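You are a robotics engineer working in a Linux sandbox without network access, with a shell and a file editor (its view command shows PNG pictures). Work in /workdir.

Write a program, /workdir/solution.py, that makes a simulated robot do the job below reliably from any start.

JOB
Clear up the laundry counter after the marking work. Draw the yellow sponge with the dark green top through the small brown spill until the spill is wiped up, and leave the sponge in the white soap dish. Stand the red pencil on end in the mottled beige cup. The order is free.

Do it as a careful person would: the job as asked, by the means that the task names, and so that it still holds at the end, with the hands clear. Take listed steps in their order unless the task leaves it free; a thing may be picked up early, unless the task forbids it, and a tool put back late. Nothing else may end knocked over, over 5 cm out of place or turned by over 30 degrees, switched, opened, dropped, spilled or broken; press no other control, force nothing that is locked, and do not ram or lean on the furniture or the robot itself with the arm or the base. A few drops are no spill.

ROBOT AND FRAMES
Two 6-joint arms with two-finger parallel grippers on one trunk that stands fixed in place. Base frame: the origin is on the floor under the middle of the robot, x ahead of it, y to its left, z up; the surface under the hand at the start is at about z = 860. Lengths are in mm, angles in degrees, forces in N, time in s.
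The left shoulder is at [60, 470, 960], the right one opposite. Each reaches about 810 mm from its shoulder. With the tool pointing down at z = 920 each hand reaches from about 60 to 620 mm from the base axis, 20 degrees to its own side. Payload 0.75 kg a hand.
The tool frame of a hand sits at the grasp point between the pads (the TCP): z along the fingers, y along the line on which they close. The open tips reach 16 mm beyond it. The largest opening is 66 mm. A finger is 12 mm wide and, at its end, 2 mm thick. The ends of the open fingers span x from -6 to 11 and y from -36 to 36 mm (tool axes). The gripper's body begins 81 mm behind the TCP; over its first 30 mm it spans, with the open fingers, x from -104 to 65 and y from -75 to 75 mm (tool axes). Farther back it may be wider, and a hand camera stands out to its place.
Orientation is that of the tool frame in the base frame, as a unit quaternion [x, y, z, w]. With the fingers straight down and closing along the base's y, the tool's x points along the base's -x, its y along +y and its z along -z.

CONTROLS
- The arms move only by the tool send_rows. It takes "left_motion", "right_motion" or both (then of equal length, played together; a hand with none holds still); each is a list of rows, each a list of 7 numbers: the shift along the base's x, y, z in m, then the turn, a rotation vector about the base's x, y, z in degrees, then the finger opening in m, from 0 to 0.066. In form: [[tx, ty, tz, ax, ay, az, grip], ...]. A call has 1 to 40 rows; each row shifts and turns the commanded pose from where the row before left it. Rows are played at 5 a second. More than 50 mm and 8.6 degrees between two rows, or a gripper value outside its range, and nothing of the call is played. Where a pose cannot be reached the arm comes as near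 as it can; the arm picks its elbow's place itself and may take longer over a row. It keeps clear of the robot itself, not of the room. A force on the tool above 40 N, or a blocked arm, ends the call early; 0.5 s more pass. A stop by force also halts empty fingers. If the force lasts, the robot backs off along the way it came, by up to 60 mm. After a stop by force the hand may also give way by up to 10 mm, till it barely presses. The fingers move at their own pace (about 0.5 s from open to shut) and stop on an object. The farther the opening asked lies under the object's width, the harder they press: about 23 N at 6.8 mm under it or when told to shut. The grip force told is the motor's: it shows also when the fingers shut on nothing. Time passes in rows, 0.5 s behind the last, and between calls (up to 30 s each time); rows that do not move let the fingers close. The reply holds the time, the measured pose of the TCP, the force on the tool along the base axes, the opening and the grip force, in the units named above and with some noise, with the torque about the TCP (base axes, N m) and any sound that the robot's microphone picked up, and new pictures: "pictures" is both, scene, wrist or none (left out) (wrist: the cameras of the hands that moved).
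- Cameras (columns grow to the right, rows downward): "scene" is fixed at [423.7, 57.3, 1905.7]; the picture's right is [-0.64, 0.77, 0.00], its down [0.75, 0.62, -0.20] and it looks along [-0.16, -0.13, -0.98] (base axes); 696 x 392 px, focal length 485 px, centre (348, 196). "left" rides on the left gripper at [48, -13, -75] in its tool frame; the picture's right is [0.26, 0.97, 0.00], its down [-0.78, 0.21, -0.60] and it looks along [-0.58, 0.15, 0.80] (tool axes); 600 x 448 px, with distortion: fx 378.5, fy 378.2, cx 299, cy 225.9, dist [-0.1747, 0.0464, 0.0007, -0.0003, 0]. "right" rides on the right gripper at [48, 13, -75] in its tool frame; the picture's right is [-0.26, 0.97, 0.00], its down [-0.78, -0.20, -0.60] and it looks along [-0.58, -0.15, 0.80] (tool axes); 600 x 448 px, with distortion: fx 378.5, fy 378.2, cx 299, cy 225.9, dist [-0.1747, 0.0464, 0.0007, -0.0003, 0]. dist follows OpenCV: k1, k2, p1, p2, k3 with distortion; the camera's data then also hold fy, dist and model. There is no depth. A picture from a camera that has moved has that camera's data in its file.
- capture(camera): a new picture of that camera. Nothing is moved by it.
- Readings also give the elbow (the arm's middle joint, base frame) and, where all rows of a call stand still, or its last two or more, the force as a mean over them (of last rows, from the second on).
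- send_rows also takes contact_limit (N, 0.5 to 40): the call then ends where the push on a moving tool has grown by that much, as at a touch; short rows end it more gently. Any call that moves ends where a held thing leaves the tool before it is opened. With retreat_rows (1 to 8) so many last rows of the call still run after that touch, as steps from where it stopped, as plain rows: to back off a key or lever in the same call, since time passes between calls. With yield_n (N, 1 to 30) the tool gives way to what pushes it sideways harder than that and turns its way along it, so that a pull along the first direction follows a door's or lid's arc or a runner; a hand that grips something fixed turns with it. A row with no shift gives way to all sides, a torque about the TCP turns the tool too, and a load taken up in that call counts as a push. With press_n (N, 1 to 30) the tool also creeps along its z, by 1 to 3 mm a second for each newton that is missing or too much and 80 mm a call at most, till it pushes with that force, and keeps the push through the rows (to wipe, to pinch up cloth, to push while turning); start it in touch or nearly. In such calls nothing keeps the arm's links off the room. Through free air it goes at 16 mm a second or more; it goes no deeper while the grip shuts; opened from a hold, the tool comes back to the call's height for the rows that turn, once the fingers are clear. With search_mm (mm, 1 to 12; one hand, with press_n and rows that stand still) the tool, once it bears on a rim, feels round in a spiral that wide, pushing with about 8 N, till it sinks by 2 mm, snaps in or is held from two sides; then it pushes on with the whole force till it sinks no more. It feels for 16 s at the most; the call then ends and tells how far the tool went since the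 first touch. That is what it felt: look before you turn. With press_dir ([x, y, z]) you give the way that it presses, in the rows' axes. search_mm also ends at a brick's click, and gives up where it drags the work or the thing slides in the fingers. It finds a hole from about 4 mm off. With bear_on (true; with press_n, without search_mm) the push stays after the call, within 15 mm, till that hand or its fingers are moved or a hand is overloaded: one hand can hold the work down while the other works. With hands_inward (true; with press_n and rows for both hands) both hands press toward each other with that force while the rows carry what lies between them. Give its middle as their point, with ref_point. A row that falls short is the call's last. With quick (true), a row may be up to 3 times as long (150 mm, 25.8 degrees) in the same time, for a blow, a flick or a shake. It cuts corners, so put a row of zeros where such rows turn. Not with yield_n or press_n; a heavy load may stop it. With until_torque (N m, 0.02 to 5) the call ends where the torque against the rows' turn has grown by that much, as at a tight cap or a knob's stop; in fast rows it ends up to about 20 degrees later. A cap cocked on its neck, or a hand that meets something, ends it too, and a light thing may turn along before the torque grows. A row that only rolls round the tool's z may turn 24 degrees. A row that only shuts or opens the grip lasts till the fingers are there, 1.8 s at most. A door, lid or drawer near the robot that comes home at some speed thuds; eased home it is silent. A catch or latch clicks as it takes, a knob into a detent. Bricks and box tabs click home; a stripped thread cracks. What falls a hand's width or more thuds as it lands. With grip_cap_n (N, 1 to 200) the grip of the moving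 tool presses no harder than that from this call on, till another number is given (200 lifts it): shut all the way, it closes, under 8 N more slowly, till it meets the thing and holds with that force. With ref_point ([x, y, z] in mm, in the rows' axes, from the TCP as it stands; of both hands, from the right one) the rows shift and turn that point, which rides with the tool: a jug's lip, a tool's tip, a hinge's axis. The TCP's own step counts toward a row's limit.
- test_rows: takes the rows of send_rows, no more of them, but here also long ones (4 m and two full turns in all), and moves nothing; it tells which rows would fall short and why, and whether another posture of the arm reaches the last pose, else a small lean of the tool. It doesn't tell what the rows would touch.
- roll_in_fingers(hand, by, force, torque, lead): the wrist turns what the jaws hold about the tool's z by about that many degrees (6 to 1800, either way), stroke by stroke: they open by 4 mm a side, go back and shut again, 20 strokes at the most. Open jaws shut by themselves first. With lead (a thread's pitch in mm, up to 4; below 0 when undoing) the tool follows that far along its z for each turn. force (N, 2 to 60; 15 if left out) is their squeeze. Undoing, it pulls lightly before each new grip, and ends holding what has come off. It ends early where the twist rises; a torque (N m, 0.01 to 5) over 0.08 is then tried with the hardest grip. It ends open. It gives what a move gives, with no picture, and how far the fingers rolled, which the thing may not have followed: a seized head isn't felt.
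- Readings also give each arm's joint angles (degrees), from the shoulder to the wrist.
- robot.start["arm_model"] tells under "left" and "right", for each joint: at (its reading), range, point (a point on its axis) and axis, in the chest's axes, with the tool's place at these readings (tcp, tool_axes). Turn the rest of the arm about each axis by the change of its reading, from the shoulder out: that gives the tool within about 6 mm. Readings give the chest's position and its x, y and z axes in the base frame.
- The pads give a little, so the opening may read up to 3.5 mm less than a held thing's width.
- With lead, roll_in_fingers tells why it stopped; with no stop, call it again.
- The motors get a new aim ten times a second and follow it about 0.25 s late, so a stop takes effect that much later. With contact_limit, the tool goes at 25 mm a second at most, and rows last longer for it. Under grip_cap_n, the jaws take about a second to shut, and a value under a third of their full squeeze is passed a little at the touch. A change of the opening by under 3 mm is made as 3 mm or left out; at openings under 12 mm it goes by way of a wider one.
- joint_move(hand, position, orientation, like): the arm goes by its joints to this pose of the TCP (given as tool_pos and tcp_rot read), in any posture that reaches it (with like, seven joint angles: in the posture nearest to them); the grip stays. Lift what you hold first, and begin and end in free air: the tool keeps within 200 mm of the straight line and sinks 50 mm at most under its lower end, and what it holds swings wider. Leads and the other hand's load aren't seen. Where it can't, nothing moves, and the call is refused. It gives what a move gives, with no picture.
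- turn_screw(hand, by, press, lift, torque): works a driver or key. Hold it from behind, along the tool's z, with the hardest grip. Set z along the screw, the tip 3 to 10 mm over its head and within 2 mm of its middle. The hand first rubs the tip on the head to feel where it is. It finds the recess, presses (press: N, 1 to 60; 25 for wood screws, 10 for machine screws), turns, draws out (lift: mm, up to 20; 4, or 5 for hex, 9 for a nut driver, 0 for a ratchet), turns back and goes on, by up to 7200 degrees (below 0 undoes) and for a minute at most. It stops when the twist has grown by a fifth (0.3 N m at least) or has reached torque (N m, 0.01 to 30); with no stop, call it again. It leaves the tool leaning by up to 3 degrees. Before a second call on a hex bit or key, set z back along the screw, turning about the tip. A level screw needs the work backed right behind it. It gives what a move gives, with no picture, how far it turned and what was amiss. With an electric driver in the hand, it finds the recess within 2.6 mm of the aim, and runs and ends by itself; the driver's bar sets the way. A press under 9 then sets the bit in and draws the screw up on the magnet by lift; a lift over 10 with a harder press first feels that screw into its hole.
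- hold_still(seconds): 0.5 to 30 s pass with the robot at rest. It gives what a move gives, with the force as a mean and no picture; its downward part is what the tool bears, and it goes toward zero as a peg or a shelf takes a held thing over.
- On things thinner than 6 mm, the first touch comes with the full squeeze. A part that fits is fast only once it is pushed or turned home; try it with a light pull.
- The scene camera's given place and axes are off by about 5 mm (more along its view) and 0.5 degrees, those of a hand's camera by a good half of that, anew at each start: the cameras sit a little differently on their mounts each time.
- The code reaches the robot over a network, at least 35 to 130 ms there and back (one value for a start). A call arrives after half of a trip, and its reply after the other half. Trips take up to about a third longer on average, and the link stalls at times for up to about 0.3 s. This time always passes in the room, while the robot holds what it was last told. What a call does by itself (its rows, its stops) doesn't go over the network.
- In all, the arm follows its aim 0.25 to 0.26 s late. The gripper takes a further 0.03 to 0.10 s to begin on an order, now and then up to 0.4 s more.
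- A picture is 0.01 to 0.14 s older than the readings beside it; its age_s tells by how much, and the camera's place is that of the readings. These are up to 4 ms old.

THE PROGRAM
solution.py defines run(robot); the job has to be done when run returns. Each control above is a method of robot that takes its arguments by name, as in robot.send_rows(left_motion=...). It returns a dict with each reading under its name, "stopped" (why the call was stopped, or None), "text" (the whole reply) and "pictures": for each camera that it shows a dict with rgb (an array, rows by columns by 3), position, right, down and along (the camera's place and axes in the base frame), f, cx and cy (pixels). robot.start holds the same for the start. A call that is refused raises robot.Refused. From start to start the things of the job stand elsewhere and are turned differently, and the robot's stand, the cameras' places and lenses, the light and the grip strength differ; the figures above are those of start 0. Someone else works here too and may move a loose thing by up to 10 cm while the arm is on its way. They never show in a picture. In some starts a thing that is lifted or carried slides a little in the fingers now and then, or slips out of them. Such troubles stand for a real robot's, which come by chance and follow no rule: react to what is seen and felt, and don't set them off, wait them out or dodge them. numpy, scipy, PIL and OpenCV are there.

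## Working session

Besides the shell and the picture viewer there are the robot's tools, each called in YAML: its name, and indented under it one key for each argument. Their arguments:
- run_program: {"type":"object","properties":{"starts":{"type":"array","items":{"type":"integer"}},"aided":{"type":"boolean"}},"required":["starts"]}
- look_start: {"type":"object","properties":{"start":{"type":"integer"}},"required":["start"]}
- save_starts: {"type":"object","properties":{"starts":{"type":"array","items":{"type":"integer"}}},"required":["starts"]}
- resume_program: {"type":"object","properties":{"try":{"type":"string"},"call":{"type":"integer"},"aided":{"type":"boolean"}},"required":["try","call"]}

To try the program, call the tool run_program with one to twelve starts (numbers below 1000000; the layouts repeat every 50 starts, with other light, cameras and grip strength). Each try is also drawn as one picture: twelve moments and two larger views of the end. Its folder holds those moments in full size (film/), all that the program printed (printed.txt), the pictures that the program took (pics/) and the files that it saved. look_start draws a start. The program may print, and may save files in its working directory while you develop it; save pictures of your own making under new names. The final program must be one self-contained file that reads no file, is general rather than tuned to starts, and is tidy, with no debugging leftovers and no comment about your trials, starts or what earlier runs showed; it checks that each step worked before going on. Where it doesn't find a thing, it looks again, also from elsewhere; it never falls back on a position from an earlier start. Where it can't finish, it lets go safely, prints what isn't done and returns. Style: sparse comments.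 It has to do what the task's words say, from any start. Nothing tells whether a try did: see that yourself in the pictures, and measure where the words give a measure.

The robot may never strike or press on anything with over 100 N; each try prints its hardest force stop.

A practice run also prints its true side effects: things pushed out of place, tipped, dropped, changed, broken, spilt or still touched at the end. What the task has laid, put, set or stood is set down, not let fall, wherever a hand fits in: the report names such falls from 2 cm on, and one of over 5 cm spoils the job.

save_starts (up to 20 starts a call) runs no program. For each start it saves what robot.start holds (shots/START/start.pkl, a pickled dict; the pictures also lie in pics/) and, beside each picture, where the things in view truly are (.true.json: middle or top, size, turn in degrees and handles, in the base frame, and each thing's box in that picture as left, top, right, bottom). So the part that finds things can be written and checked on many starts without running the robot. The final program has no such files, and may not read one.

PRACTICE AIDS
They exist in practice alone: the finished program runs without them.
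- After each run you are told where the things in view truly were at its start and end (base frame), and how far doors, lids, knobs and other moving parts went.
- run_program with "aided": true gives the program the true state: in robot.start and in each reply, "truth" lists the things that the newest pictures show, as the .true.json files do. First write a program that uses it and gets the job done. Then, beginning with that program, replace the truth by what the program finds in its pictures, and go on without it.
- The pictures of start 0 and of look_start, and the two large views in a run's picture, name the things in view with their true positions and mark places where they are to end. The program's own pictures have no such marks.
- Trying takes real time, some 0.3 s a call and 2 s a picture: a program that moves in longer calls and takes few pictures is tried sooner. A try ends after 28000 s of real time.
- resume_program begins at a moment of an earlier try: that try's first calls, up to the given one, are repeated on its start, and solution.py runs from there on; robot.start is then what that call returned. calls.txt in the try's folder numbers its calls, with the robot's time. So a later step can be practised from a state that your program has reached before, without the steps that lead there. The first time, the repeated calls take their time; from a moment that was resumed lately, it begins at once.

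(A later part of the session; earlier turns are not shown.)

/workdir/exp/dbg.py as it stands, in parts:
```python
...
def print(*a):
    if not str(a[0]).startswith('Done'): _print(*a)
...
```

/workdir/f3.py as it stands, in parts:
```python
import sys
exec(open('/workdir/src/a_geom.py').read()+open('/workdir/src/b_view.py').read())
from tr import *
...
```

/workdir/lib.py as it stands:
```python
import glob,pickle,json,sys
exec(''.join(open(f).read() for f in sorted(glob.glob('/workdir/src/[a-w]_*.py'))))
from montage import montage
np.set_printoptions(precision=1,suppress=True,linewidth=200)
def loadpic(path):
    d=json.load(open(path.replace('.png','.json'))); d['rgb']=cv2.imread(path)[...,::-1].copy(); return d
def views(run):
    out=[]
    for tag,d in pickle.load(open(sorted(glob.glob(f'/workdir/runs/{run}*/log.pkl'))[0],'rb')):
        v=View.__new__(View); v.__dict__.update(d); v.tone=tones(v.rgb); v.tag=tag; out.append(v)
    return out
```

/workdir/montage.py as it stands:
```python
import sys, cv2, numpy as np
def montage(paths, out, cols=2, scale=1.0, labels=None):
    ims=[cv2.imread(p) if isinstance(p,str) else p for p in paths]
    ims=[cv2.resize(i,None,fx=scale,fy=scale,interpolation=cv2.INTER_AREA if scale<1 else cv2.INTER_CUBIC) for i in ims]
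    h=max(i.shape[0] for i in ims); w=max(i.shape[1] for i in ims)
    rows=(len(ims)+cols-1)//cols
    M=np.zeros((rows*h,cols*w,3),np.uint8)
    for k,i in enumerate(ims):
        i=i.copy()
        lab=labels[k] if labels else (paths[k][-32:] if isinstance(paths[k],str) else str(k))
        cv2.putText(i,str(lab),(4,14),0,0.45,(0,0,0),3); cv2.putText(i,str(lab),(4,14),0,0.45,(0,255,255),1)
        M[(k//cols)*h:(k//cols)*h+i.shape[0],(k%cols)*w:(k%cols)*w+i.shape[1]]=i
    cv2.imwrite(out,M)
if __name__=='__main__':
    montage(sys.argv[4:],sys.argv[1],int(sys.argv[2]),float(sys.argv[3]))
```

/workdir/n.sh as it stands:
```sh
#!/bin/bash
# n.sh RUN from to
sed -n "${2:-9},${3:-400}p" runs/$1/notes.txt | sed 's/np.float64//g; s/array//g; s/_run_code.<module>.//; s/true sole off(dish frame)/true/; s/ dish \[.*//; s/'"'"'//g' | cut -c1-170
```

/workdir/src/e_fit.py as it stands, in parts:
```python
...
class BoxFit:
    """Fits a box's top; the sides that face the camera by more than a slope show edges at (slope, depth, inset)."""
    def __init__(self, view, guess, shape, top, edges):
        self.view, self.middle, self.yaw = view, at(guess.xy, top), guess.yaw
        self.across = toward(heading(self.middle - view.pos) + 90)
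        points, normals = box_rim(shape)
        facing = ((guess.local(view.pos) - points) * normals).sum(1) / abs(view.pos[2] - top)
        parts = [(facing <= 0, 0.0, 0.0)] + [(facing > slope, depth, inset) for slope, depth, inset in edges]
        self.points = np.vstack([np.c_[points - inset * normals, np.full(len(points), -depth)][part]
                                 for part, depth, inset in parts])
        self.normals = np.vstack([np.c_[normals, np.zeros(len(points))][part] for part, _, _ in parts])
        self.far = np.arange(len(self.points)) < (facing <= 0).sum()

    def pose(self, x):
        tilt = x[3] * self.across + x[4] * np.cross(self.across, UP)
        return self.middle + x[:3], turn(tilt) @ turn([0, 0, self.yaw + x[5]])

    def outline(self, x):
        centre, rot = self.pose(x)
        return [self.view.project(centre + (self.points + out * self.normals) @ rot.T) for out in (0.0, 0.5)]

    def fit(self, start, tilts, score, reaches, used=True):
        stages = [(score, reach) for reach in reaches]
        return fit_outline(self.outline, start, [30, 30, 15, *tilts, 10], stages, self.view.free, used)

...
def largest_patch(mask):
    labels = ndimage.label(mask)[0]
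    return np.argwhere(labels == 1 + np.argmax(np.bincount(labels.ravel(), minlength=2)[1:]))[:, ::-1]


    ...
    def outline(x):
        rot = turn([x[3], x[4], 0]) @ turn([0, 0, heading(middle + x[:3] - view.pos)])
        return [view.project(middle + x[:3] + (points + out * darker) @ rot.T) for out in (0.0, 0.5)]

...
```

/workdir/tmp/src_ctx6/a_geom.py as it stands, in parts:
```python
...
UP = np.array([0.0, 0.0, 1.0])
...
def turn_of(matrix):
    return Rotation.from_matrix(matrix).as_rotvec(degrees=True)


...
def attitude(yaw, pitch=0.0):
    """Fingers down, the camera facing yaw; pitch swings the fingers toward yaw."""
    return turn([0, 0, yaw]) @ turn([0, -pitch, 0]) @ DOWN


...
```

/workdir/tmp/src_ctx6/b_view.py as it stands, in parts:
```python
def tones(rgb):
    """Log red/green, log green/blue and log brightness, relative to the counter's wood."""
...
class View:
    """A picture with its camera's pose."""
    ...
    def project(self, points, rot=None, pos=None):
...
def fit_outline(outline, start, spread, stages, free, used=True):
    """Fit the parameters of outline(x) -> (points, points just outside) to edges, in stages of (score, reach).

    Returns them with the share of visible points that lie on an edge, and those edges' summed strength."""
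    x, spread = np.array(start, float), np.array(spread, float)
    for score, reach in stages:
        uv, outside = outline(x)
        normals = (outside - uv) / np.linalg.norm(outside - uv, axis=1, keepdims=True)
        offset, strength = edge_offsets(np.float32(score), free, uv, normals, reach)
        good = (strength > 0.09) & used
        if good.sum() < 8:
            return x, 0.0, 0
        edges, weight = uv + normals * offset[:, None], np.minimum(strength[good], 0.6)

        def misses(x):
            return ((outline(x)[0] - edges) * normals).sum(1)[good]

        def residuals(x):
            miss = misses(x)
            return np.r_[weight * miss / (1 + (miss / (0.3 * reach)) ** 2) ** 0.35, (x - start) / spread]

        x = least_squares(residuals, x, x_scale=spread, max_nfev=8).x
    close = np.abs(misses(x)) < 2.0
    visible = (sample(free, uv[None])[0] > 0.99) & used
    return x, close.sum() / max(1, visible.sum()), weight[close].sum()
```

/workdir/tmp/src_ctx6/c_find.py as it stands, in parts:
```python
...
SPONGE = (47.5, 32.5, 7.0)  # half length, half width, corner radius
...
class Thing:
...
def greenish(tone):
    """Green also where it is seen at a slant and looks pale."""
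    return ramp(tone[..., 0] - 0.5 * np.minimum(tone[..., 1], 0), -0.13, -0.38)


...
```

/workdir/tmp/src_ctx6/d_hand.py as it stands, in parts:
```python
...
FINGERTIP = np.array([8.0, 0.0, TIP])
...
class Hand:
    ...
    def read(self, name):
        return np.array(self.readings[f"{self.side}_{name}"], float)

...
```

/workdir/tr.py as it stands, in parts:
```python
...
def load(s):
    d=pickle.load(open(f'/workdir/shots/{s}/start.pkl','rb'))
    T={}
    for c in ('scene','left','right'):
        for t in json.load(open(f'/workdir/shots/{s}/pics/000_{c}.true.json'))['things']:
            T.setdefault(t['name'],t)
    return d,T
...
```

View /workdir/tmp/m.png

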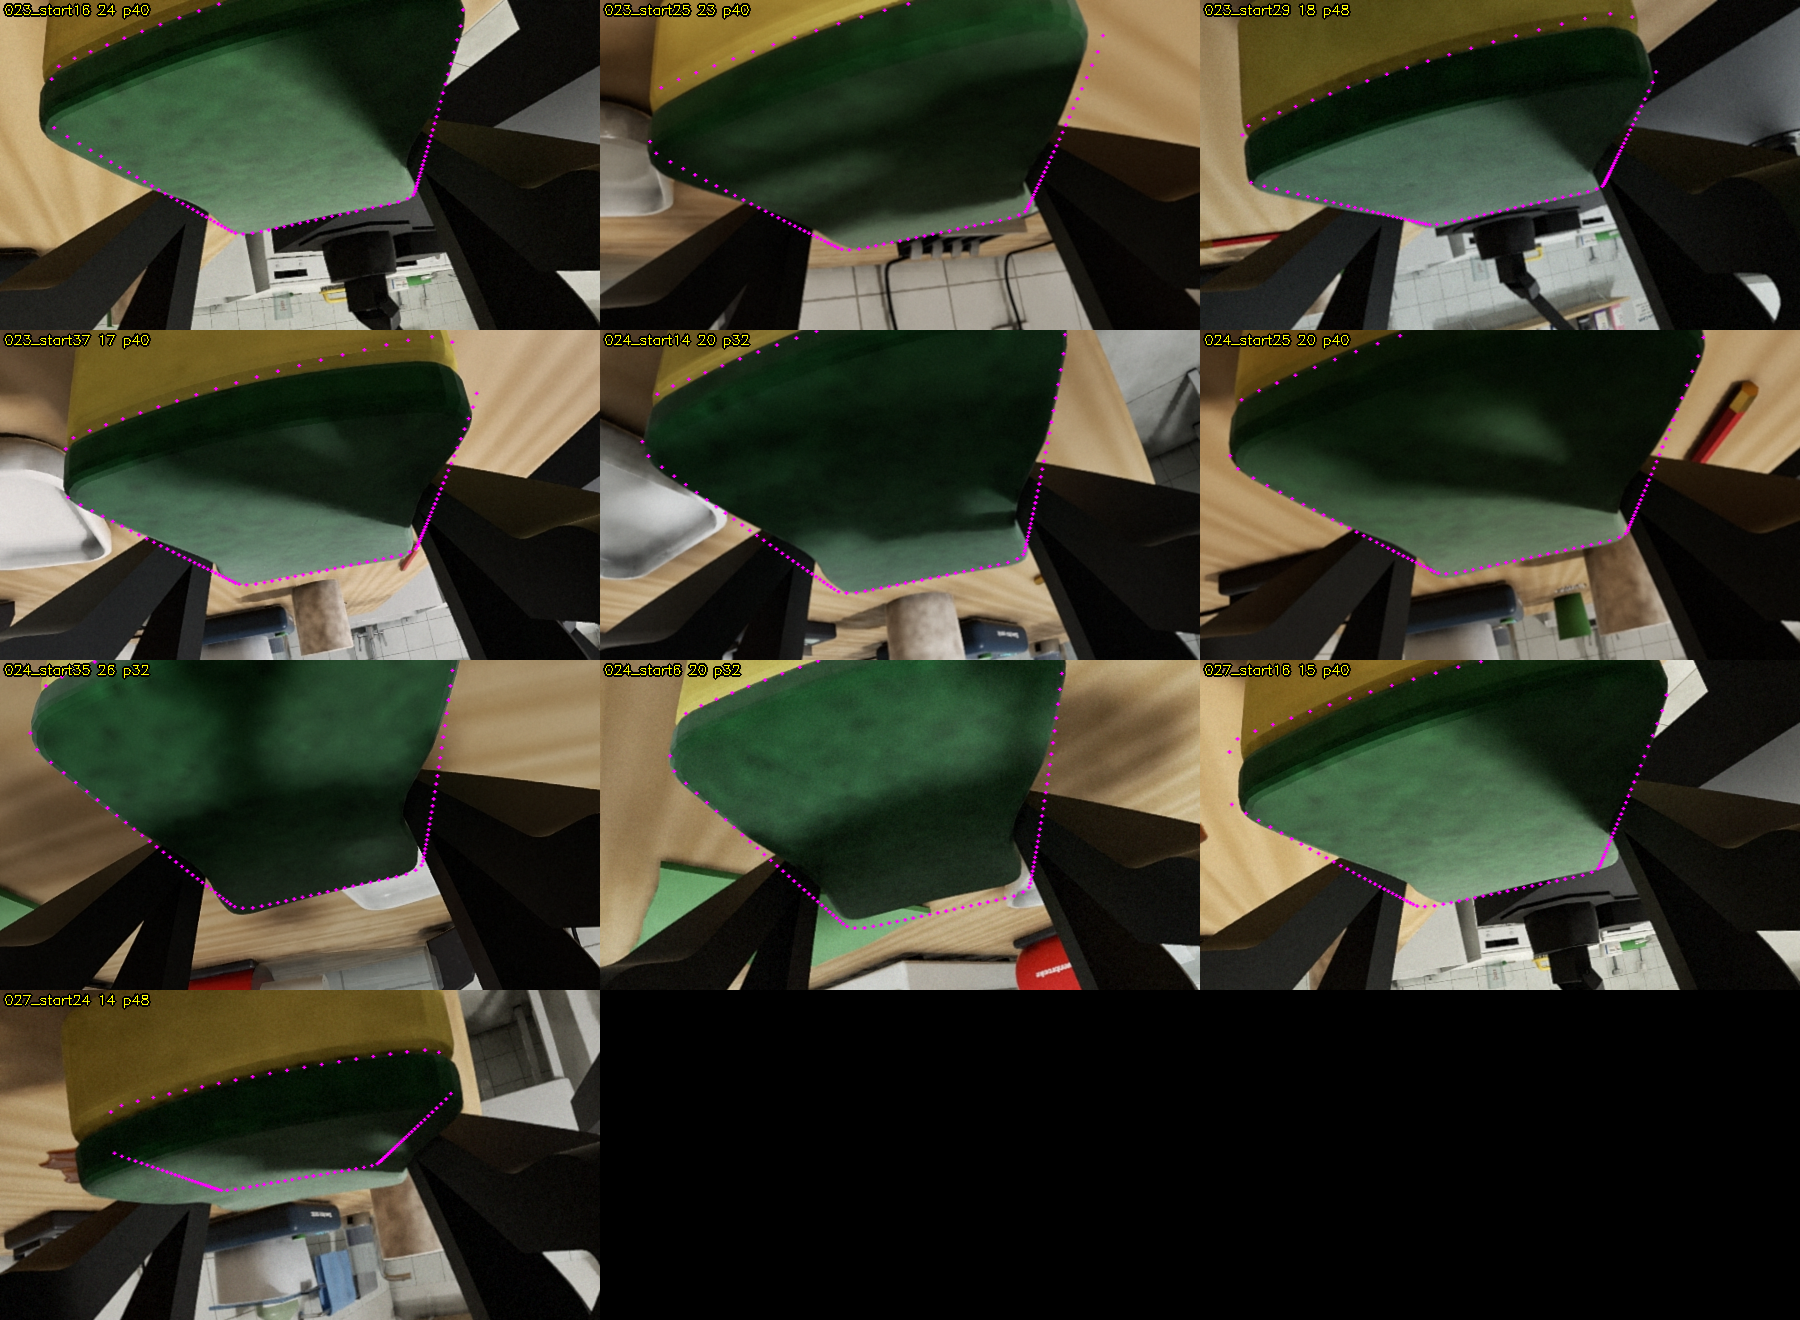

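```bash
cd /workdir && python3 - <<'E'
p='src/b_view.py'; s=open(p).read()
s=s.replace("close = np.abs(misses(x)) < 2.0","close = np.abs(misses(x)) < 2 * reach / 3")
open(p,'w').write(s)
E
cat > x4.py <<'E'
from lib import *
import multiprocessing as mp
H=[]
for r,k,d,p,w in pickle.load(open('tmp/held.pkl','rb')):
    v=View.__new__(View); v.__dict__.update(d); v.tone=tones(v.rgb); H.append((r,k,v,p,w))
def nominal(v,p,w):
    c,R=FINGERTIP+attitude(0,p).T@[-3,0,13 if w>49 else 16],attitude(0,p).T
    return v.tool[0]+v.tool[1]@c,v.tool[1]@R
def fit(v,p,w,depth,inset,shape,reaches=(12,9),spread=(5, 0.6, 3, 3, 1, 1.5)):
    centre,rot=nominal(v,p,w); c0,r0=centre,rot
    score=greenish(v.tone)
    patch = largest_patch(ndimage.binary_opening(score * v.free > 0.5, iterations=3))
    filled = cv2.fillConvexPoly(np.zeros_like(score), cv2.convexHull(np.int32(patch)), 1.0)
    stages, inside = [(filled, reach) for reach in (70, 50, 30, 15)], copy.copy(v)
    for _ in range(2):
        inside.rot, inside.pos = rot.T @ v.rot, (v.pos - centre) @ rot
        box = BoxFit(inside, Thing((0, 0)), shape, 0.0, [(0,depth,inset)])
        x, share, support = fit_outline(box.outline, np.zeros(6), spread, stages, v.free, np.abs(box.points[:, 0]) > 27)
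        shift, spin = box.pose(x)
        centre, rot, stages = centre + rot @ shift, rot @ spin, [(score, reach) for reach in reaches]
    v.dbg=box.outline(x)[0]
    return (centre-c0)@r0,turn_of(r0.T@rot),share,support
def trial(a):
    R=[fit(v,p,w,*a,reaches=(12,6)) for r,k,v,p,w in H if w>49]
    return a,np.mean([r[2] for r in R]),np.mean([r[3] for r in R]),np.mean([r[0] for r in R],0),np.mean([r[1] for r in R],0)
if __name__=='__main__':
    with mp.Pool(2) as P:
        for o in P.imap(trial,[(d,0,(47.5+e,32.5+b,r)) for d in(5,6,7) for e in(0,1.5) for b in(0,-1) for r in (7,)]): print(o[0],'%.2f %.1f'%o[1:3],*o[3:])
E
time python3 x4.py
```

```text
(5, 0, (47.5, 32.5, 7)) 0.80 19.3 [-0.2  0.  -1.6] [-0.6 -0.6 -0.6]
(5, 0, (47.5, 31.5, 7)) 0.79 19.0 [-1.1  0.1 -0.7] [-0.7  0.  -1.1]
(5, 0, (49.0, 32.5, 7)) 0.78 20.4 [ 1.4 -0.2 -1.9] [-0.8 -0.1 -1.1]
(5, 0, (49.0, 31.5, 7)) 0.78 20.1 [ 0.9 -0.1 -1.3] [-0.9  0.5 -1.6]
(6, 0, (47.5, 32.5, 7)) 0.82 20.0 [ 0.3 -0.1 -1.5] [-0.7 -0.4 -0.9]
(6, 0, (47.5, 31.5, 7)) 0.81 19.5 [-0.7 -0.1 -0.6] [-0.8  0.4 -1.4]
(6, 0, (49.0, 32.5, 7)) 0.81 21.3 [ 1.6 -0.5 -1.9] [-0.9  0.2 -1.3]
(6, 0, (49.0, 31.5, 7)) 0.80 20.8 [ 0.8 -0.4 -1.2] [-0.9  0.8 -1.9]
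(7, 0, (47.5, 32.5, 7)) 0.82 20.1 [ 0.8 -0.4 -1.5] [-0.8 -0.1 -1. ]
(7, 0, (47.5, 31.5, 7)) 0.81 19.6 [-0.1 -0.3 -0.8] [-0.7  0.6 -1.6]
(7, 0, (49.0, 32.5, 7)) 0.80 21.2 [ 2.4 -0.6 -2.2] [-0.9  0.3 -1.6]
(7, 0, (49.0, 31.5, 7)) 0.81 21.1 [ 1.  -0.6 -1.1] [-1.   1.2 -1.9]
real	0m8.509s
user	0m16.197s
sys	0m0.162s
```

```bash
cd /workdir && cat > x5.py <<'E'
from x4 import *
ims=[];L=[]
for r,k,v,p,w in H:
    o=fit(v,p,w,6,0,SPONGE,reaches=(14,8)); print(r,k,p,w,*o[:2],'%.2f %.0f'%o[2:])
    if o[2]<0.8 or p==48 and w>49:
        im=v.rgb[...,::-1].copy()
        for u in v.dbg: cv2.circle(im,tuple(np.int32(np.clip(u,-999,2000)*16)),24,(255,0,255),-1,16,4)
        ims.append(im[:300]); L.append(f'{r} {k} p{p} {o[2]:.2f}')
montage(ims[:20],'tmp/m.png',4,0.75,L[:20])
E
python3 x5.py
```

```text
023_start0 7 32 45.5 [0.4 0.2 0.6] [ 1.2 -1.4  1.4] 0.84 23
023_start0 17 32 53.1 [3.3 0.  0.7] [-0.1 -0.7 -4.3] 0.96 31
023_start1 7 48 45.4 [-6.4 -1.8 -5.2] [ 1.2 -0.2  1. ] 0.62 15
023_start1 14 48 45.6 [-9.4  1.2  0.7] [-0.  -0.6  8.2] 0.31 6
023_start1 21 48 45.4 [-9.4  3.1  0.1] [ 1.8  2.3 11.5] 0.18 4
023_start1 34 32 52.4 [-2.9  0.6 -1. ] [-1.2 -0.3 -0.3] 0.98 26
023_start16 7 48 45.2 [ 1.1 -3.5 -8.8] [-1.2 -2.1 -5.6] 0.65 14
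023_start16 14 48 45.2 [ 30.6  -3.6 -23.2] [-0.9 -5.  -8. ] 0.66 15
023_start16 24 40 53.0 [-0.5 -3.4 -3.2] [-0.5 -0.3 -4.6] 0.71 17
023_start25 7 40 44.5 [-2.1 -0.6 -5.9] [-0.2 -0.6 -2.3] 0.85 19
023_start25 23 40 53.0 [ 1.9 -3.  -1.2] [ 0.  -1.7 -3.6] 0.59 14
023_start29 7 40 43.4 [-5.3  1.8  1.7] [-1.7 -0.   8.1] 0.22 6
023_start29 18 48 51.4 [-1.2 -1.8 -1.6] [-0.6 -0.8 -0.2] 0.75 19
023_start37 7 48 43.5 [ 0.8 -2.2 -5.3] [ 1.6 -2.   0.2] 0.56 12
023_start37 17 40 51.1 [-2.9  1.9  6.9] [ 3.6 -0.  10.7] 0.27 6
023_start4 7 40 45.6 [ 0.9 -2.1 -1.2] [-3.5 -3.3 -8.2] 0.64 13
023_start4 17 24 52.6 [ 2.9  0.2 -2. ] [-0.6 -0.7 -1.2] 0.97 21
023_start7 7 48 44.9 [ 3.4 -2.6 -1.5] [ 2.2 -2.9 -2.3] 0.59 13
023_start7 17 32 50.3 [0.7 0.3 1.1] [-1.3 -1.  -0.4] 0.93 25
024_start1 10 48 45.8 [-3.6  3.1  0.3] [ 1.9 -3.   7.4] 0.55 12
024_start1 17 48 45.0 [-5.1  2.8  0.3] [2.1 2.7 9.4] 0.23 5
024_start1 27 24 52.8 [-1.5  0.4 -0.3] [-0.3 -0.5 -0.5] 1.00 23
024_start11 10 40 44.8 [-1.8  1.2 -2.4] [-3.   1.3  2.8] 0.73 20
024_start11 20 32 51.5 [-2.1  1.1 -2.7] [-2.9 -1.3 -0.6] 0.97 23
024_start13 10 32 43.0 [-2.8  0.5 -2. ] [-1.8 -1.1  2.4] 0.92 20
024_start13 20 32 50.8 [-1.8  0.8 -1.6] [-2.2 -0.4  0.1] 0.98 24
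024_start14 10 32 43.7 [-0.6 -0.5 -0.4] [ 1.2 -1.4  3.2] 0.84 21
024_start14 20 32 51.2 [-0.2 -0.3 -0.9] [-0.2 -0.6  2.2] 0.93 24
024_start15 10 40 43.5 [-1.6  1.2 -0.8] [ 1.1 -0.8  4.6] 0.65 17
024_start15 20 24 50.7 [-1.8  0.1 -1.9] [ 0.1 -0.9  0.6] 1.00 21
024_start25 10 48 45.6 [-2.2  1.  -1.3] [1.5 0.4 6.4] 0.42 9
024_start25 20 40 51.3 [-0.1 -1.1 -3.3] [-0.4 -2.1 -4.8] 0.72 16
024_start35 10 40 44.2 [ 0.1  1.1 -4.3] [-3.8 -0.1 -1.1] 0.85 21
024_start35 26 32 51.2 [ 0.4  0.6 -2.5] [-2.8 -0.1 -0.9] 0.97 22
024_start6 10 48 45.3 [-10.2  -2.9   0.5] [2.6 4.8 9.8] 0.49 7
024_start6 20 32 52.8 [-3.1  3.5 -1.6] [-4. -1.  1.] 0.64 15
024_start8 10 48 45.3 [-5.9  0.4 -3.6] [2.4 3.  6.5] 0.30 6
024_start8 20 32 53.1 [ 0.   0.9 -0.6] [-1.6 -1.2  1.2] 0.97 21
025_start1 13 32 52.8 [-1.7  0.1 -4. ] [-2.8  0.1  4. ] 0.95 25
027_start11 14 32 51.8 [-0.7  0.6 -2.7] [-2.4  0.3 -1.4] 0.98 25
027_start16 15 40 53.4 [-1.4 -2.6  0.1] [-2.2 -0.6 -4. ] 0.62 17
027_start24 14 48 51.7 [ 18.4  -0.6 -11.7] [  2.8   5.4 -10.9] 0.56 14
027_start4 20 32 52.6 [ 0.9 -0.5  1.6] [ 3.  -0.3 -0.8] 0.98 25
```

View /workdir/tmp/m.png

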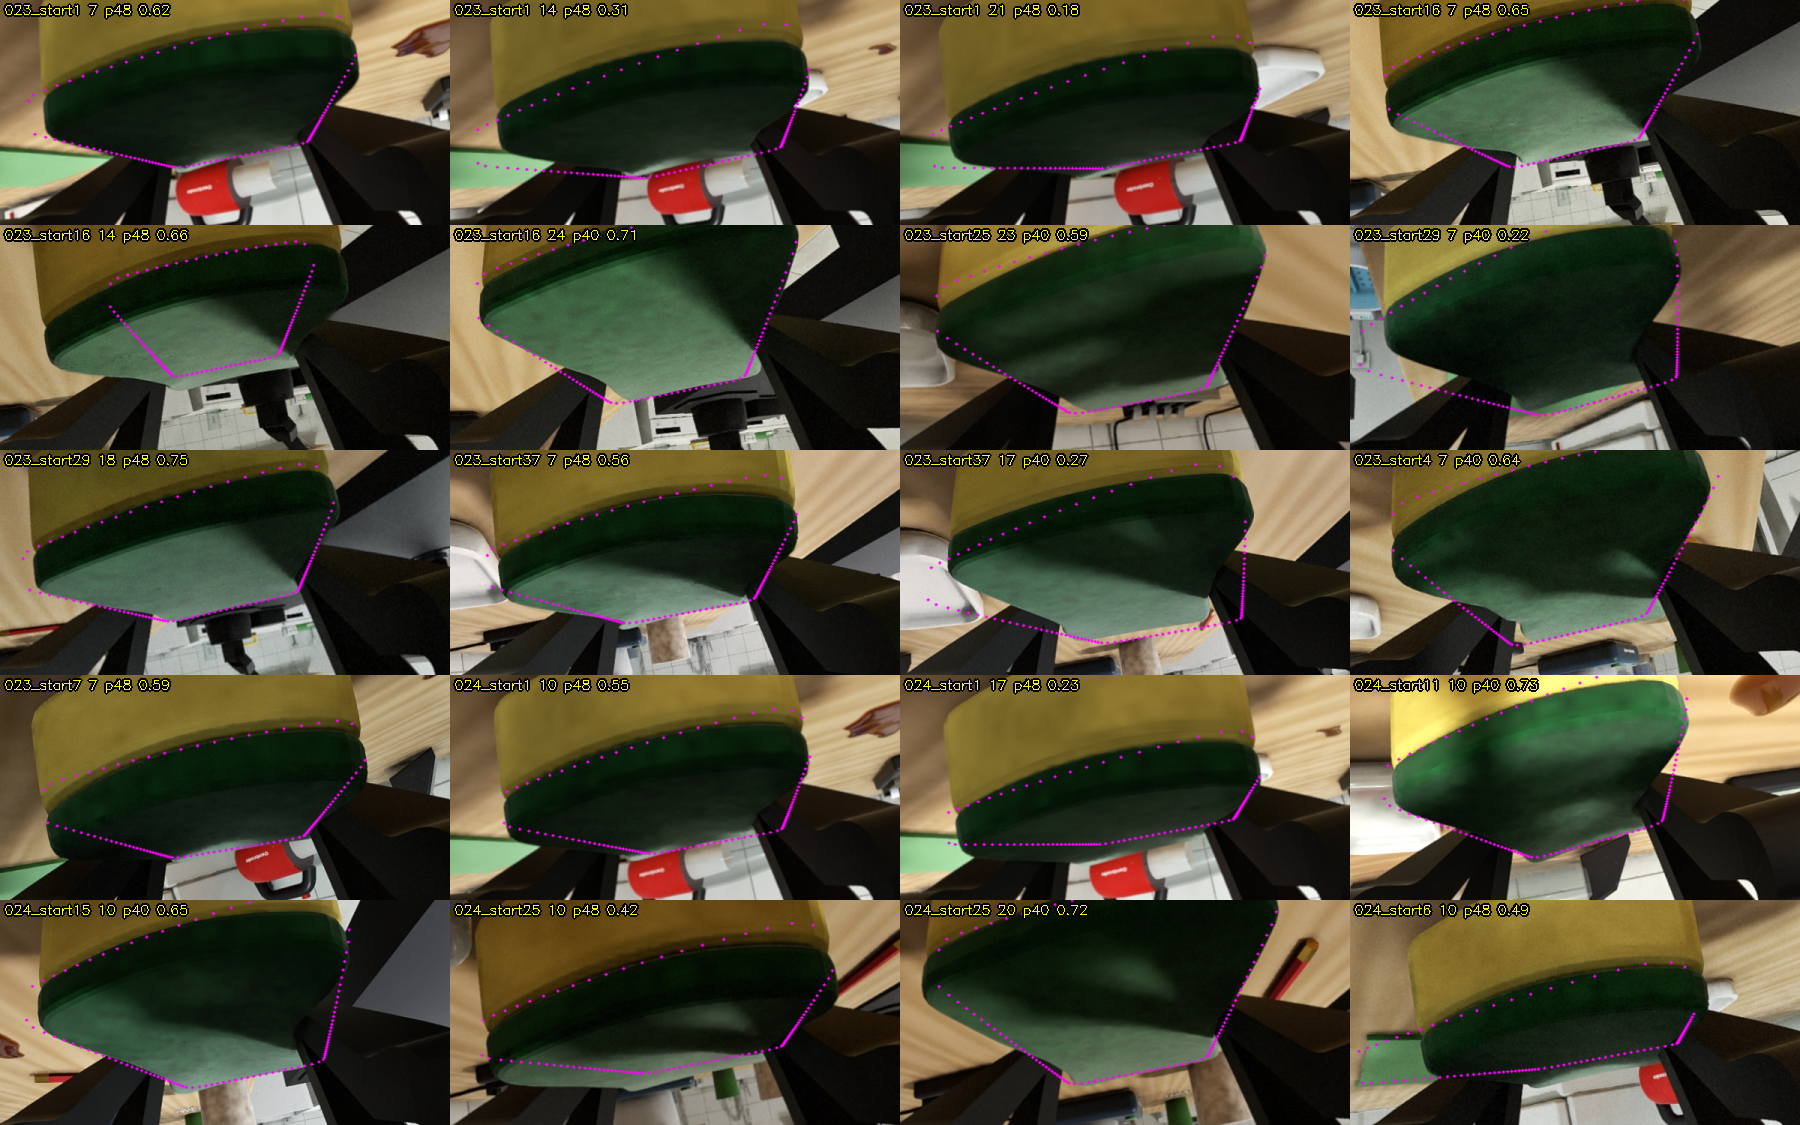

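```bash
cd /workdir && python3 - <<'E'
p='src/e_fit.py'; s=open(p).read()
old=s[s.index("        parts = [(facing <= 0, 0.0, 0.0)]"):s.index("    def pose(self, x):")]
new='''        points, normals = (np.c_[flat, np.zeros(len(flat))] for flat in (points, normals))
        parts = [(facing <= 0, 0.0, 0.0)] + [(facing > slope, depth, inset) for slope, depth, inset in edges]
        rows = [(points[part] - inset * normals[part] - depth * UP, normals[part], np.cross(normals[part], UP))
                for part, depth, inset in parts]
        upright = (facing <= 0) & ((np.roll(facing, 1) > 0) | (np.roll(facing, -1) > 0))
        rows += [(points[upright] - depth * UP, normals[upright], 0 * normals[upright] + UP)
                 for depth in np.arange(1.5, edges[0][1] - 1, 0.7)]
        self.points, self.normals, self.tangents = map(np.vstack, zip(*rows))
        self.far = np.arange(len(self.points)) < (facing <= 0).sum()

'''
s=s.replace(old,new)
old=s[s.index("        return [self.view.project(centre + (self.points + out"):s.index("    def fit(self, start")]
new='''        uv, out, along = self.view.project(centre + (self.points + np.array([0 * self.normals, self.normals, self.tangents]) / 2) @ rot.T)
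        across = (along - uv)[:, ::-1] * [1, -1]
        return uv, uv + across * np.sign((across * (out - uv)).sum(1, keepdims=True) + 1e-9)

'''
s=s.replace(old,new); open(p,'w').write(s)
E
python3 x5.py
```

```text
023_start0 7 32 45.5 [ 1.1  1.5 -0.1] [-1.7 -2.   1.5] 0.96 29
023_start0 17 32 53.1 [ 3.9 -0.6  0.3] [-0.1 -1.  -4.3] 0.97 36
023_start1 7 48 45.4 [-3.8 -1.6 -6.4] [ 0.6 -1.  -1.2] 0.72 22
023_start1 14 48 45.6 [-14.7  -2.8   0.1] [3.5 1.9 5.8] 0.71 16
023_start1 21 48 45.4 [-6.6 -1.4 -1.6] [ 0.6 -0.2  2.8] 0.58 16
023_start1 34 32 52.4 [-2.9  1.  -1.1] [-1.1 -0.3  0. ] 1.00 29
023_start16 7 48 45.2 [-0.3 -1.  -7.9] [ 0.5 -1.4  0.5] 0.73 20
023_start16 14 48 45.2 [  2.4  -0.9 -10.3] [-1.1  3.1  0.4] 0.59 15
023_start16 24 40 53.0 [-1.8  1.5 -2.7] [-0.5 -0.3  3. ] 1.00 26
023_start25 7 40 44.5 [-3.   2.5 -5.8] [-1.2 -0.6  1.6] 0.89 23
023_start25 23 40 53.0 [0.5 1.4 0.3] [-0.2 -1.2  6.1] 1.00 30
023_start29 7 40 43.4 [ 1.6 -0.1 -3.2] [-3.4 -3.7  1. ] 0.81 28
023_start29 18 48 51.4 [ 0.6 -2.8 -2.1] [-3.2 -1.8 -5.6] 0.80 27
023_start37 7 48 43.5 [ 2.5 -1.3 -6.1] [ 3.1 -2.5  1.4] 0.64 18
023_start37 17 40 51.1 [ 3.2 -2.7  0.6] [ 0.8 -1.3 -4.6] 0.87 31
023_start4 7 40 45.6 [ 1.3  1.8 -1.2] [-0.8 -3.1  4.8] 0.76 20
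023_start4 17 24 52.6 [ 2.6  0.3 -2.1] [-0.5 -0.9 -1. ] 0.98 25
023_start7 7 48 44.9 [ 3.7 -0.8 -1.3] [ 1.9 -3.   0.8] 0.70 21
023_start7 17 32 50.3 [1.  0.9 0.9] [-1.3 -0.8 -0.1] 0.98 29
024_start1 10 48 45.8 [-16.3  -3.    3.6] [0.4 1.2 6.8] 0.78 17
024_start1 17 48 45.0 [-0.9 -1.   1.3] [-1.9 -2.8  1. ] 0.68 18
024_start1 27 24 52.8 [-1.6  0.5 -0.3] [-0.2 -0.5 -0.3] 0.98 26
024_start11 10 40 44.8 [ 0.   0.5 -3.4] [-4.5  0.4  1.5] 0.85 30
024_start11 20 32 51.5 [-1.9  1.3 -2.9] [-3.  -1.4 -0.5] 0.98 26
024_start13 10 32 43.0 [-1.6  0.8 -2.6] [-2.  -1.1  2.4] 0.90 23
024_start13 20 32 50.8 [-1.7  1.  -1.8] [-2.2 -0.4  0.3] 0.98 26
024_start14 10 32 43.7 [ 0.9  0.8 -1.3] [-1.7 -1.9  3.2] 0.88 25
024_start14 20 32 51.2 [ 0.3  0.2 -1.1] [0.5 0.1 2.7] 0.94 27
024_start15 10 40 43.5 [ 2.5 -0.8 -2.4] [-1.2 -2.  -0.7] 0.68 22
024_start15 20 24 50.7 [-2.1  0.1 -1.9] [ 0.6 -0.9  0.9] 1.00 23
024_start25 10 48 45.6 [-0.4 -1.3 -1.3] [-1.1 -0.5  0. ] 0.63 16
024_start25 20 40 51.3 [-3.7  1.4 -1.5] [-1.6 -1.1  1.1] 0.98 25
024_start35 10 40 44.2 [ 0.   2.  -4.4] [-5.4  0.  -1.9] 0.93 25
024_start35 26 32 51.2 [ 0.5  0.6 -2.6] [-2.8 -0.2 -0.7] 0.98 25
024_start6 10 48 45.3 [-9.4 -3.5  2.6] [0.6 0.2 3.9] 0.62 16
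024_start6 20 32 52.8 [-2.1  1.3 -0.1] [-10.2  -3.7  -4.4] 0.57 16
024_start8 10 48 45.3 [-0.1 -2.  -5.6] [-0.3 -2.  -1.2] 0.70 18
024_start8 20 32 53.1 [-0.1  0.9 -0.7] [-1.6 -1.4  1.4] 1.00 25
025_start1 13 32 52.8 [-1.3  0.5 -4.3] [-1.3  0.8  4.5] 0.98 28
027_start11 14 32 51.8 [-0.6  0.8 -2.9] [-2.2  0.2 -1.1] 1.00 29
027_start16 15 40 53.4 [-1.9  1.7  0. ] [-1.4 -0.6  3.8] 0.98 27
027_start24 14 48 51.7 [ 4.2  1.5 -4.5] [4.2 5.9 4. ] 0.68 20
027_start4 20 32 52.6 [ 0.9 -0.1  1.5] [ 2.2 -0.5 -0.7] 0.98 28
```

View /workdir/tmp/m.png

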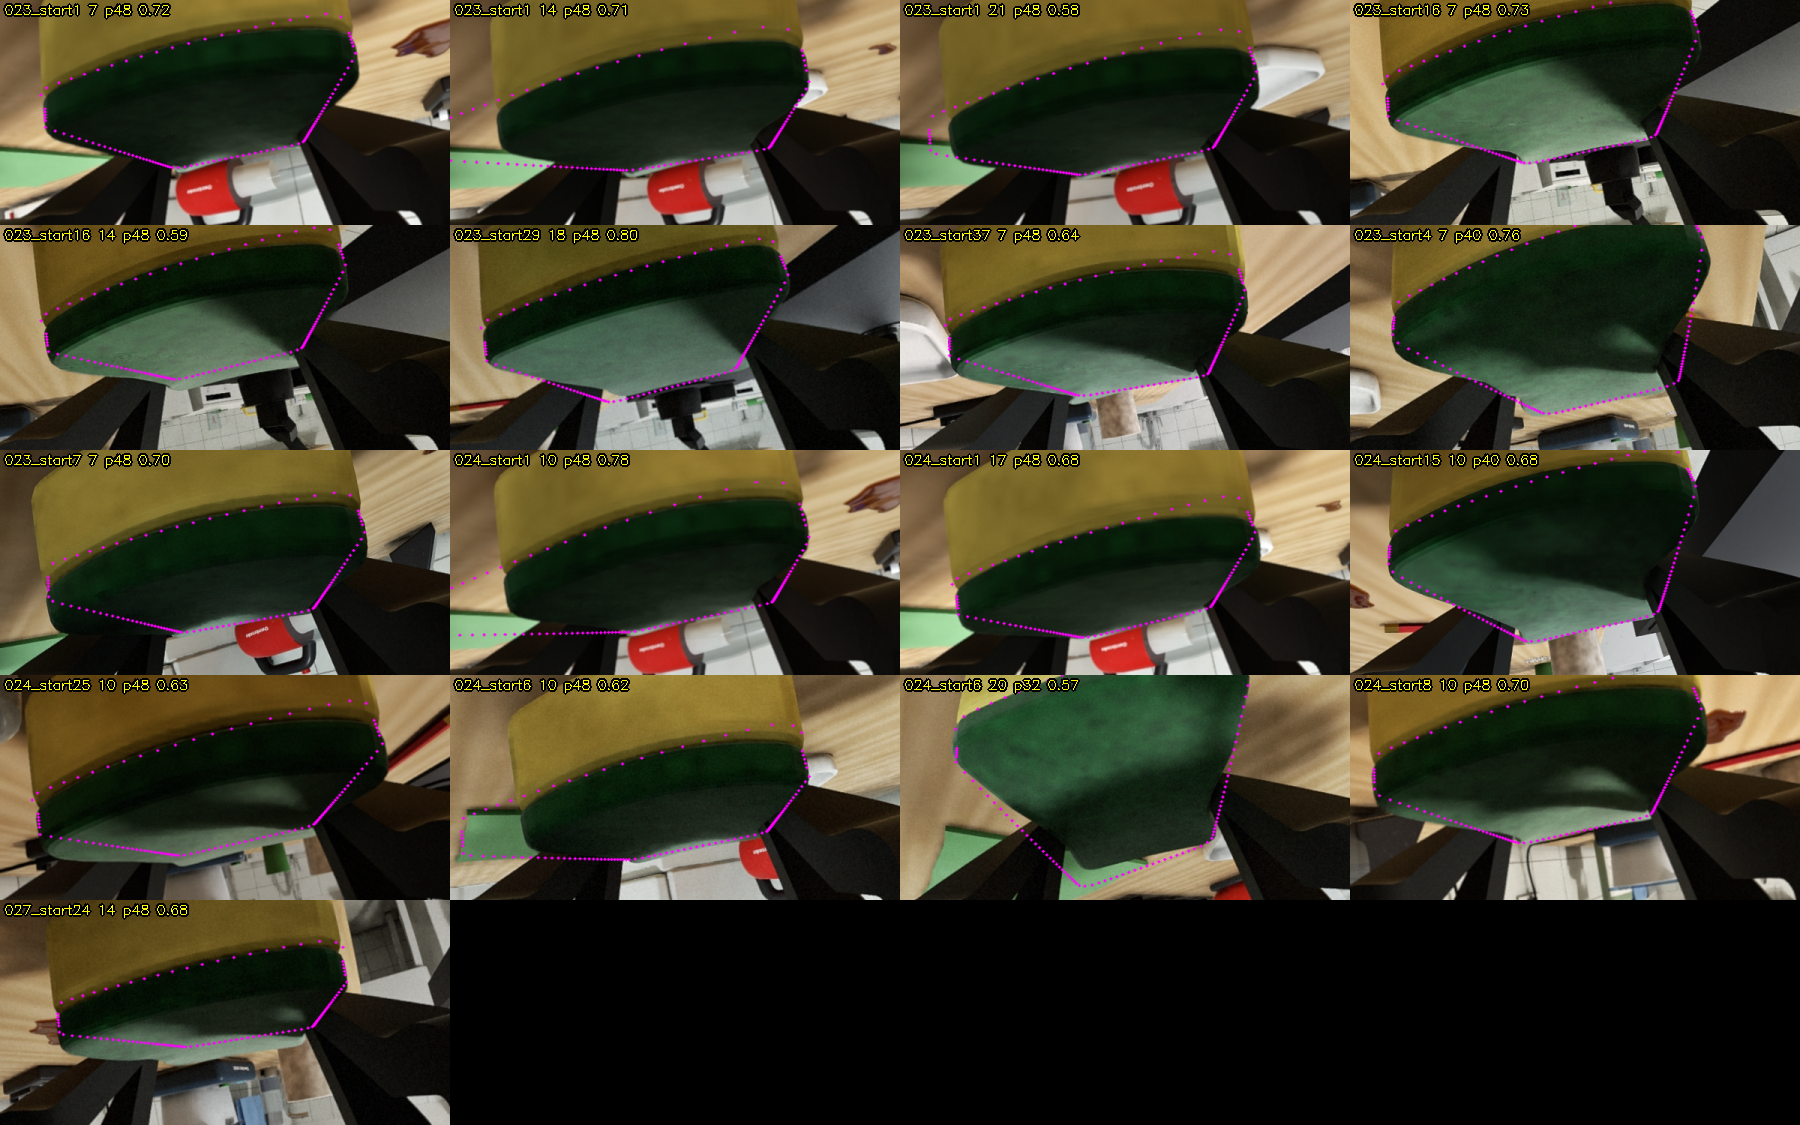

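```bash
cd /workdir && ./n.sh 027_start16 9 75 | grep -v 'seen right'; ./n.sh 027_start4 45 100 | grep -v 'seen right'
```

```text
8 empty true [-186.5  -47.2] yaw -32.7 z 876.0 corners z [863. 863. 863. 878.]
9 call 15 run/sight/vantage right [461.7 -72.  976.3] [-23.  18.] 66.0 0.1
     fit_dish {yaw: (156.46), score: (0.86), centre: ([568.5, -86. , 869.5]), tilt: ([ 3.2,  3.1, -0.1])}
10 call 17 <module>/run/sight right [562.4 -88.5 925.1] [-23.  50.] 66.0 0.2
     close_dish shift [-2.2  7.8 -7.9] [ 1.7  1.3 -0.6] 0.98
11 call 19 <module>/run/sight right [565.7 -97.8 928.3] [-24.  50.] 66.0 0.1
     close_dish shift [-0.2  0.3 -0.7] [ 0.1 -0.3 -0.1] 0.98
dish [572.9 -97.8] 155.79210823506048 [-1.1 -2.9  0. ] 8.615085256862926
12 call 21 take/sight/vantage right [ 419.  -111.   983.8] [-241.   12.] 66.0 0.0
     fit_sponge {yaw: (123.41), score: (1.0), centre: ([382.9, -48.7, 903.8]), tilt: ([ 2.1, -1.6, -0. ])}
13 call 23 run/take/sight right [392.4 -50.  927.4] [-237.   40.] 66.0 0.0
     close_sponge shift [-6.5 -5.3  5.8] [-0.9  0.6 -2.2] 0.83
14 call 25 run/take/sight right [399.1 -51.3 930.1] [-239.   40.] 66.0 0.1
     close_sponge shift [ 2.1 -0.7 -1.3] [-0.  -0.4  0.3] 0.94
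15 call 35 run/take/measure right [402.9 -48.9 927.6] [-238.   40.] 53.4 2.8
     close_sponge None
16 call 38 <module>/run/measure right [564.2 -98.6 940.3] [-24.  45.] 53.4 3.3
     close_sponge shift [-4.8  0.1 -0.6] [-0.6  0.4  0.5] 0.92
pose [570.3 -99.6 906.4] (-24.666385364052786, 42.51347530278316) roll 4.113454144859756
17 hover true [ 0.4 -1.2] yaw -1.0 z 901.0 corners z [889. 911. 914. 891.]
   hand miss [0.5 0.4 0.3]
--- offset 0 0
18 hover true [ 1.3 -0.8] yaw -1.0 z 901.0 corners z [889. 911. 914. 891.]
     close_sponge shift [-0.1  0.1 -0. ] [ 0.7 -0.2  0.9] 0.88
20 bottom true [ 1.3 -0.8] yaw -1.0 z 885.0 corners z [873. 895. 898. 875.]
     close_sponge shift [-0.1  0.4 -0.1] [ 0.9 -0.2  1.2] 0.82
--- offset 6 0
22 hover true [ 6.8 -0.6] yaw -0.7 z 899.0 corners z [887. 909. 886. 889.]
     close_sponge shift [-0.   0.1 -0.1] [ 0.5 -0.3  0.8] 0.92
24 bottom true [6.4 0.4] yaw -0.4 z 886.0 corners z [896. 893. 878. 879.]
     close_sponge shift [ 1.9 -3.2 -1. ] [ 0.7 -6.9  2.9] 0.73
--- offset -6 0
26 hover true [-6.6 -0.2] yaw -0.7 z 901.0 corners z [887. 910. 888. 891.]
     close_sponge shift [ 0.1 -0.2 -0.4] [ 0.2 -1.  -0.4] 0.77
28 bottom true [-5.8 -2. ] yaw -2.7 z 886.0 corners z [879. 877. 894. 871.]
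     close_sponge shift [3.4 0.5 2.2] [-1.1  7.3 -3.9] 0.54
--- offset 0 6
30 hover true [0.6 5.5] yaw -1.0 z 901.0 corners z [888. 911. 888. 891.]
     close_sponge shift [ 0.1 -0.6 -0.2] [-0.1 -0.4 -0.7] 0.76
32 bottom true [-0.2  5. ] yaw -1.0 z 885.0 corners z [877. 895. 896. 873.]
     close_sponge None
--- offset 0 0
34 hover true [-0.9 -0.8] yaw -0.4 z 900.0 corners z [888. 911. 913. 890.]
     close_sponge None
36 bottom true [ 0.1 -0.5] yaw -1.0 z 884.0 corners z [871. 894. 871. 873.]
     close_sponge shift [-0.1  0.4  0. ] [1.3 0.3 1.4] 0.78
--- offset 0 -6
38 hover true [ 0.8 -6.6] yaw -0.1 z 901.0 corners z [889. 911. 914. 891.]
     close_sponge shift [ 2.2 -2.1 -1.4] [ 2.2 -0.6  3.7] 0.55
40 bottom true [ 0.4 -5.8] yaw -0.4 z 888.0 corners z [899. 877. 878. 875.]
     close_sponge shift [12.2  4.3 -2.8] [-7.7 -5.2 -9.3] 0.54
--- offset 0 0
42 hover true [-0.3  0.5] yaw -1.0 z 901.0 corners z [889. 913. 888. 890.]
     close_sponge shift [ 1.  -0.7  0.2] [-0.3  1.  -1.7] 0.63
     close_sponge shift [-0.1  0.1 -0.1] [ 0.2 -0.2  0.3] 0.89
--- offset 6 0
27 hover true [5.4 0.9] yaw -0.6 z 909.0 corners z [906. 914. 912. 904.]
     close_sponge shift [-0.   0.1 -0. ] [ 0.4 -0.1  0.2] 0.8
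29 bottom true [6.8 1.3] yaw 0.3 z 894.0 corners z [892. 901. 896. 888.]
     close_sponge shift [-0.1 -0.2  0.5] [ 1.7 -1.1  0.4] 0.78
--- offset -6 0
31 hover true [-5.8  1.1] yaw -0.0 z 908.0 corners z [905. 913. 911. 903.]
     close_sponge shift [-0.   0.1 -0.1] [-0.2 -0.3 -0.1] 0.8
33 bottom true [-6.2  0.2] yaw -1.1 z 894.0 corners z [890. 898. 898. 889.]
     close_sponge shift [0.5 0.3 0.2] [0.4 0.9 0.1] 0.93
--- offset 0 6
35 hover true [-0.3  7.3] yaw -0.6 z 909.0 corners z [905. 914. 912. 904.]
     close_sponge shift [0.2 0.1 0. ] [ 0.2  0.2 -0.2] 0.84
37 bottom true [0.6 6.8] yaw -0.9 z 896.0 corners z [891. 903. 902. 889.]
     close_sponge shift [ 0.9 -1.2  1.8] [ 4.1 -0.4 -0.8] 0.76
--- offset 0 0
39 hover true [0.1 3.8] yaw -0.0 z 907.0 corners z [904. 913. 911. 902.]
     close_sponge shift [0.1 0.1 0. ] [ 0.3  0.2 -0. ] 0.87
41 bottom true [0.  1.4] yaw -0.6 z 892.0 corners z [889. 897. 896. 887.]
     close_sponge shift [0.  0.2 0.1] [0.1 0.2 0.1] 0.89
--- offset 0 -6
43 hover true [-0.1 -5.2] yaw -0.6 z 908.0 corners z [905. 913. 911. 903.]
     close_sponge shift [ 0.   0.1 -0. ] [ 0.2  0.  -0. ] 0.89
45 bottom true [ 0.4 -4.4] yaw -0.6 z 891.0 corners z [888. 897. 894. 886.]
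     close_sponge shift [0.1 0.2 0.1] [-0.   0.1 -0.1] 0.85
--- offset 0 0
47 hover true [0.1 1.4] yaw -0.9 z 908.0 corners z [905. 914. 912. 903.]
     close_sponge shift [ 0.   0.2 -0. ] [-0.1 -0.1  0. ] 0.91
49 bottom true [0.1 1.4] yaw -0.6 z 894.0 corners z [891. 899. 897. 889.]
     close_sponge shift [0.1 0.2 0. ] [0.1 0.1 0.1] 0.87
51 call 146 <module>/run/let_go right [ 573.5 -136.7  948.6] [-242.   35.] 65.8 0.1
     close_sponge shift [  3.2  -4.6 -11.5] [12.7  2.7 -5.3] 0.94
52 end true [-1.4 -0.4] yaw -0.6 z 880.0 corners z [867. 893. 867. 893.]
```

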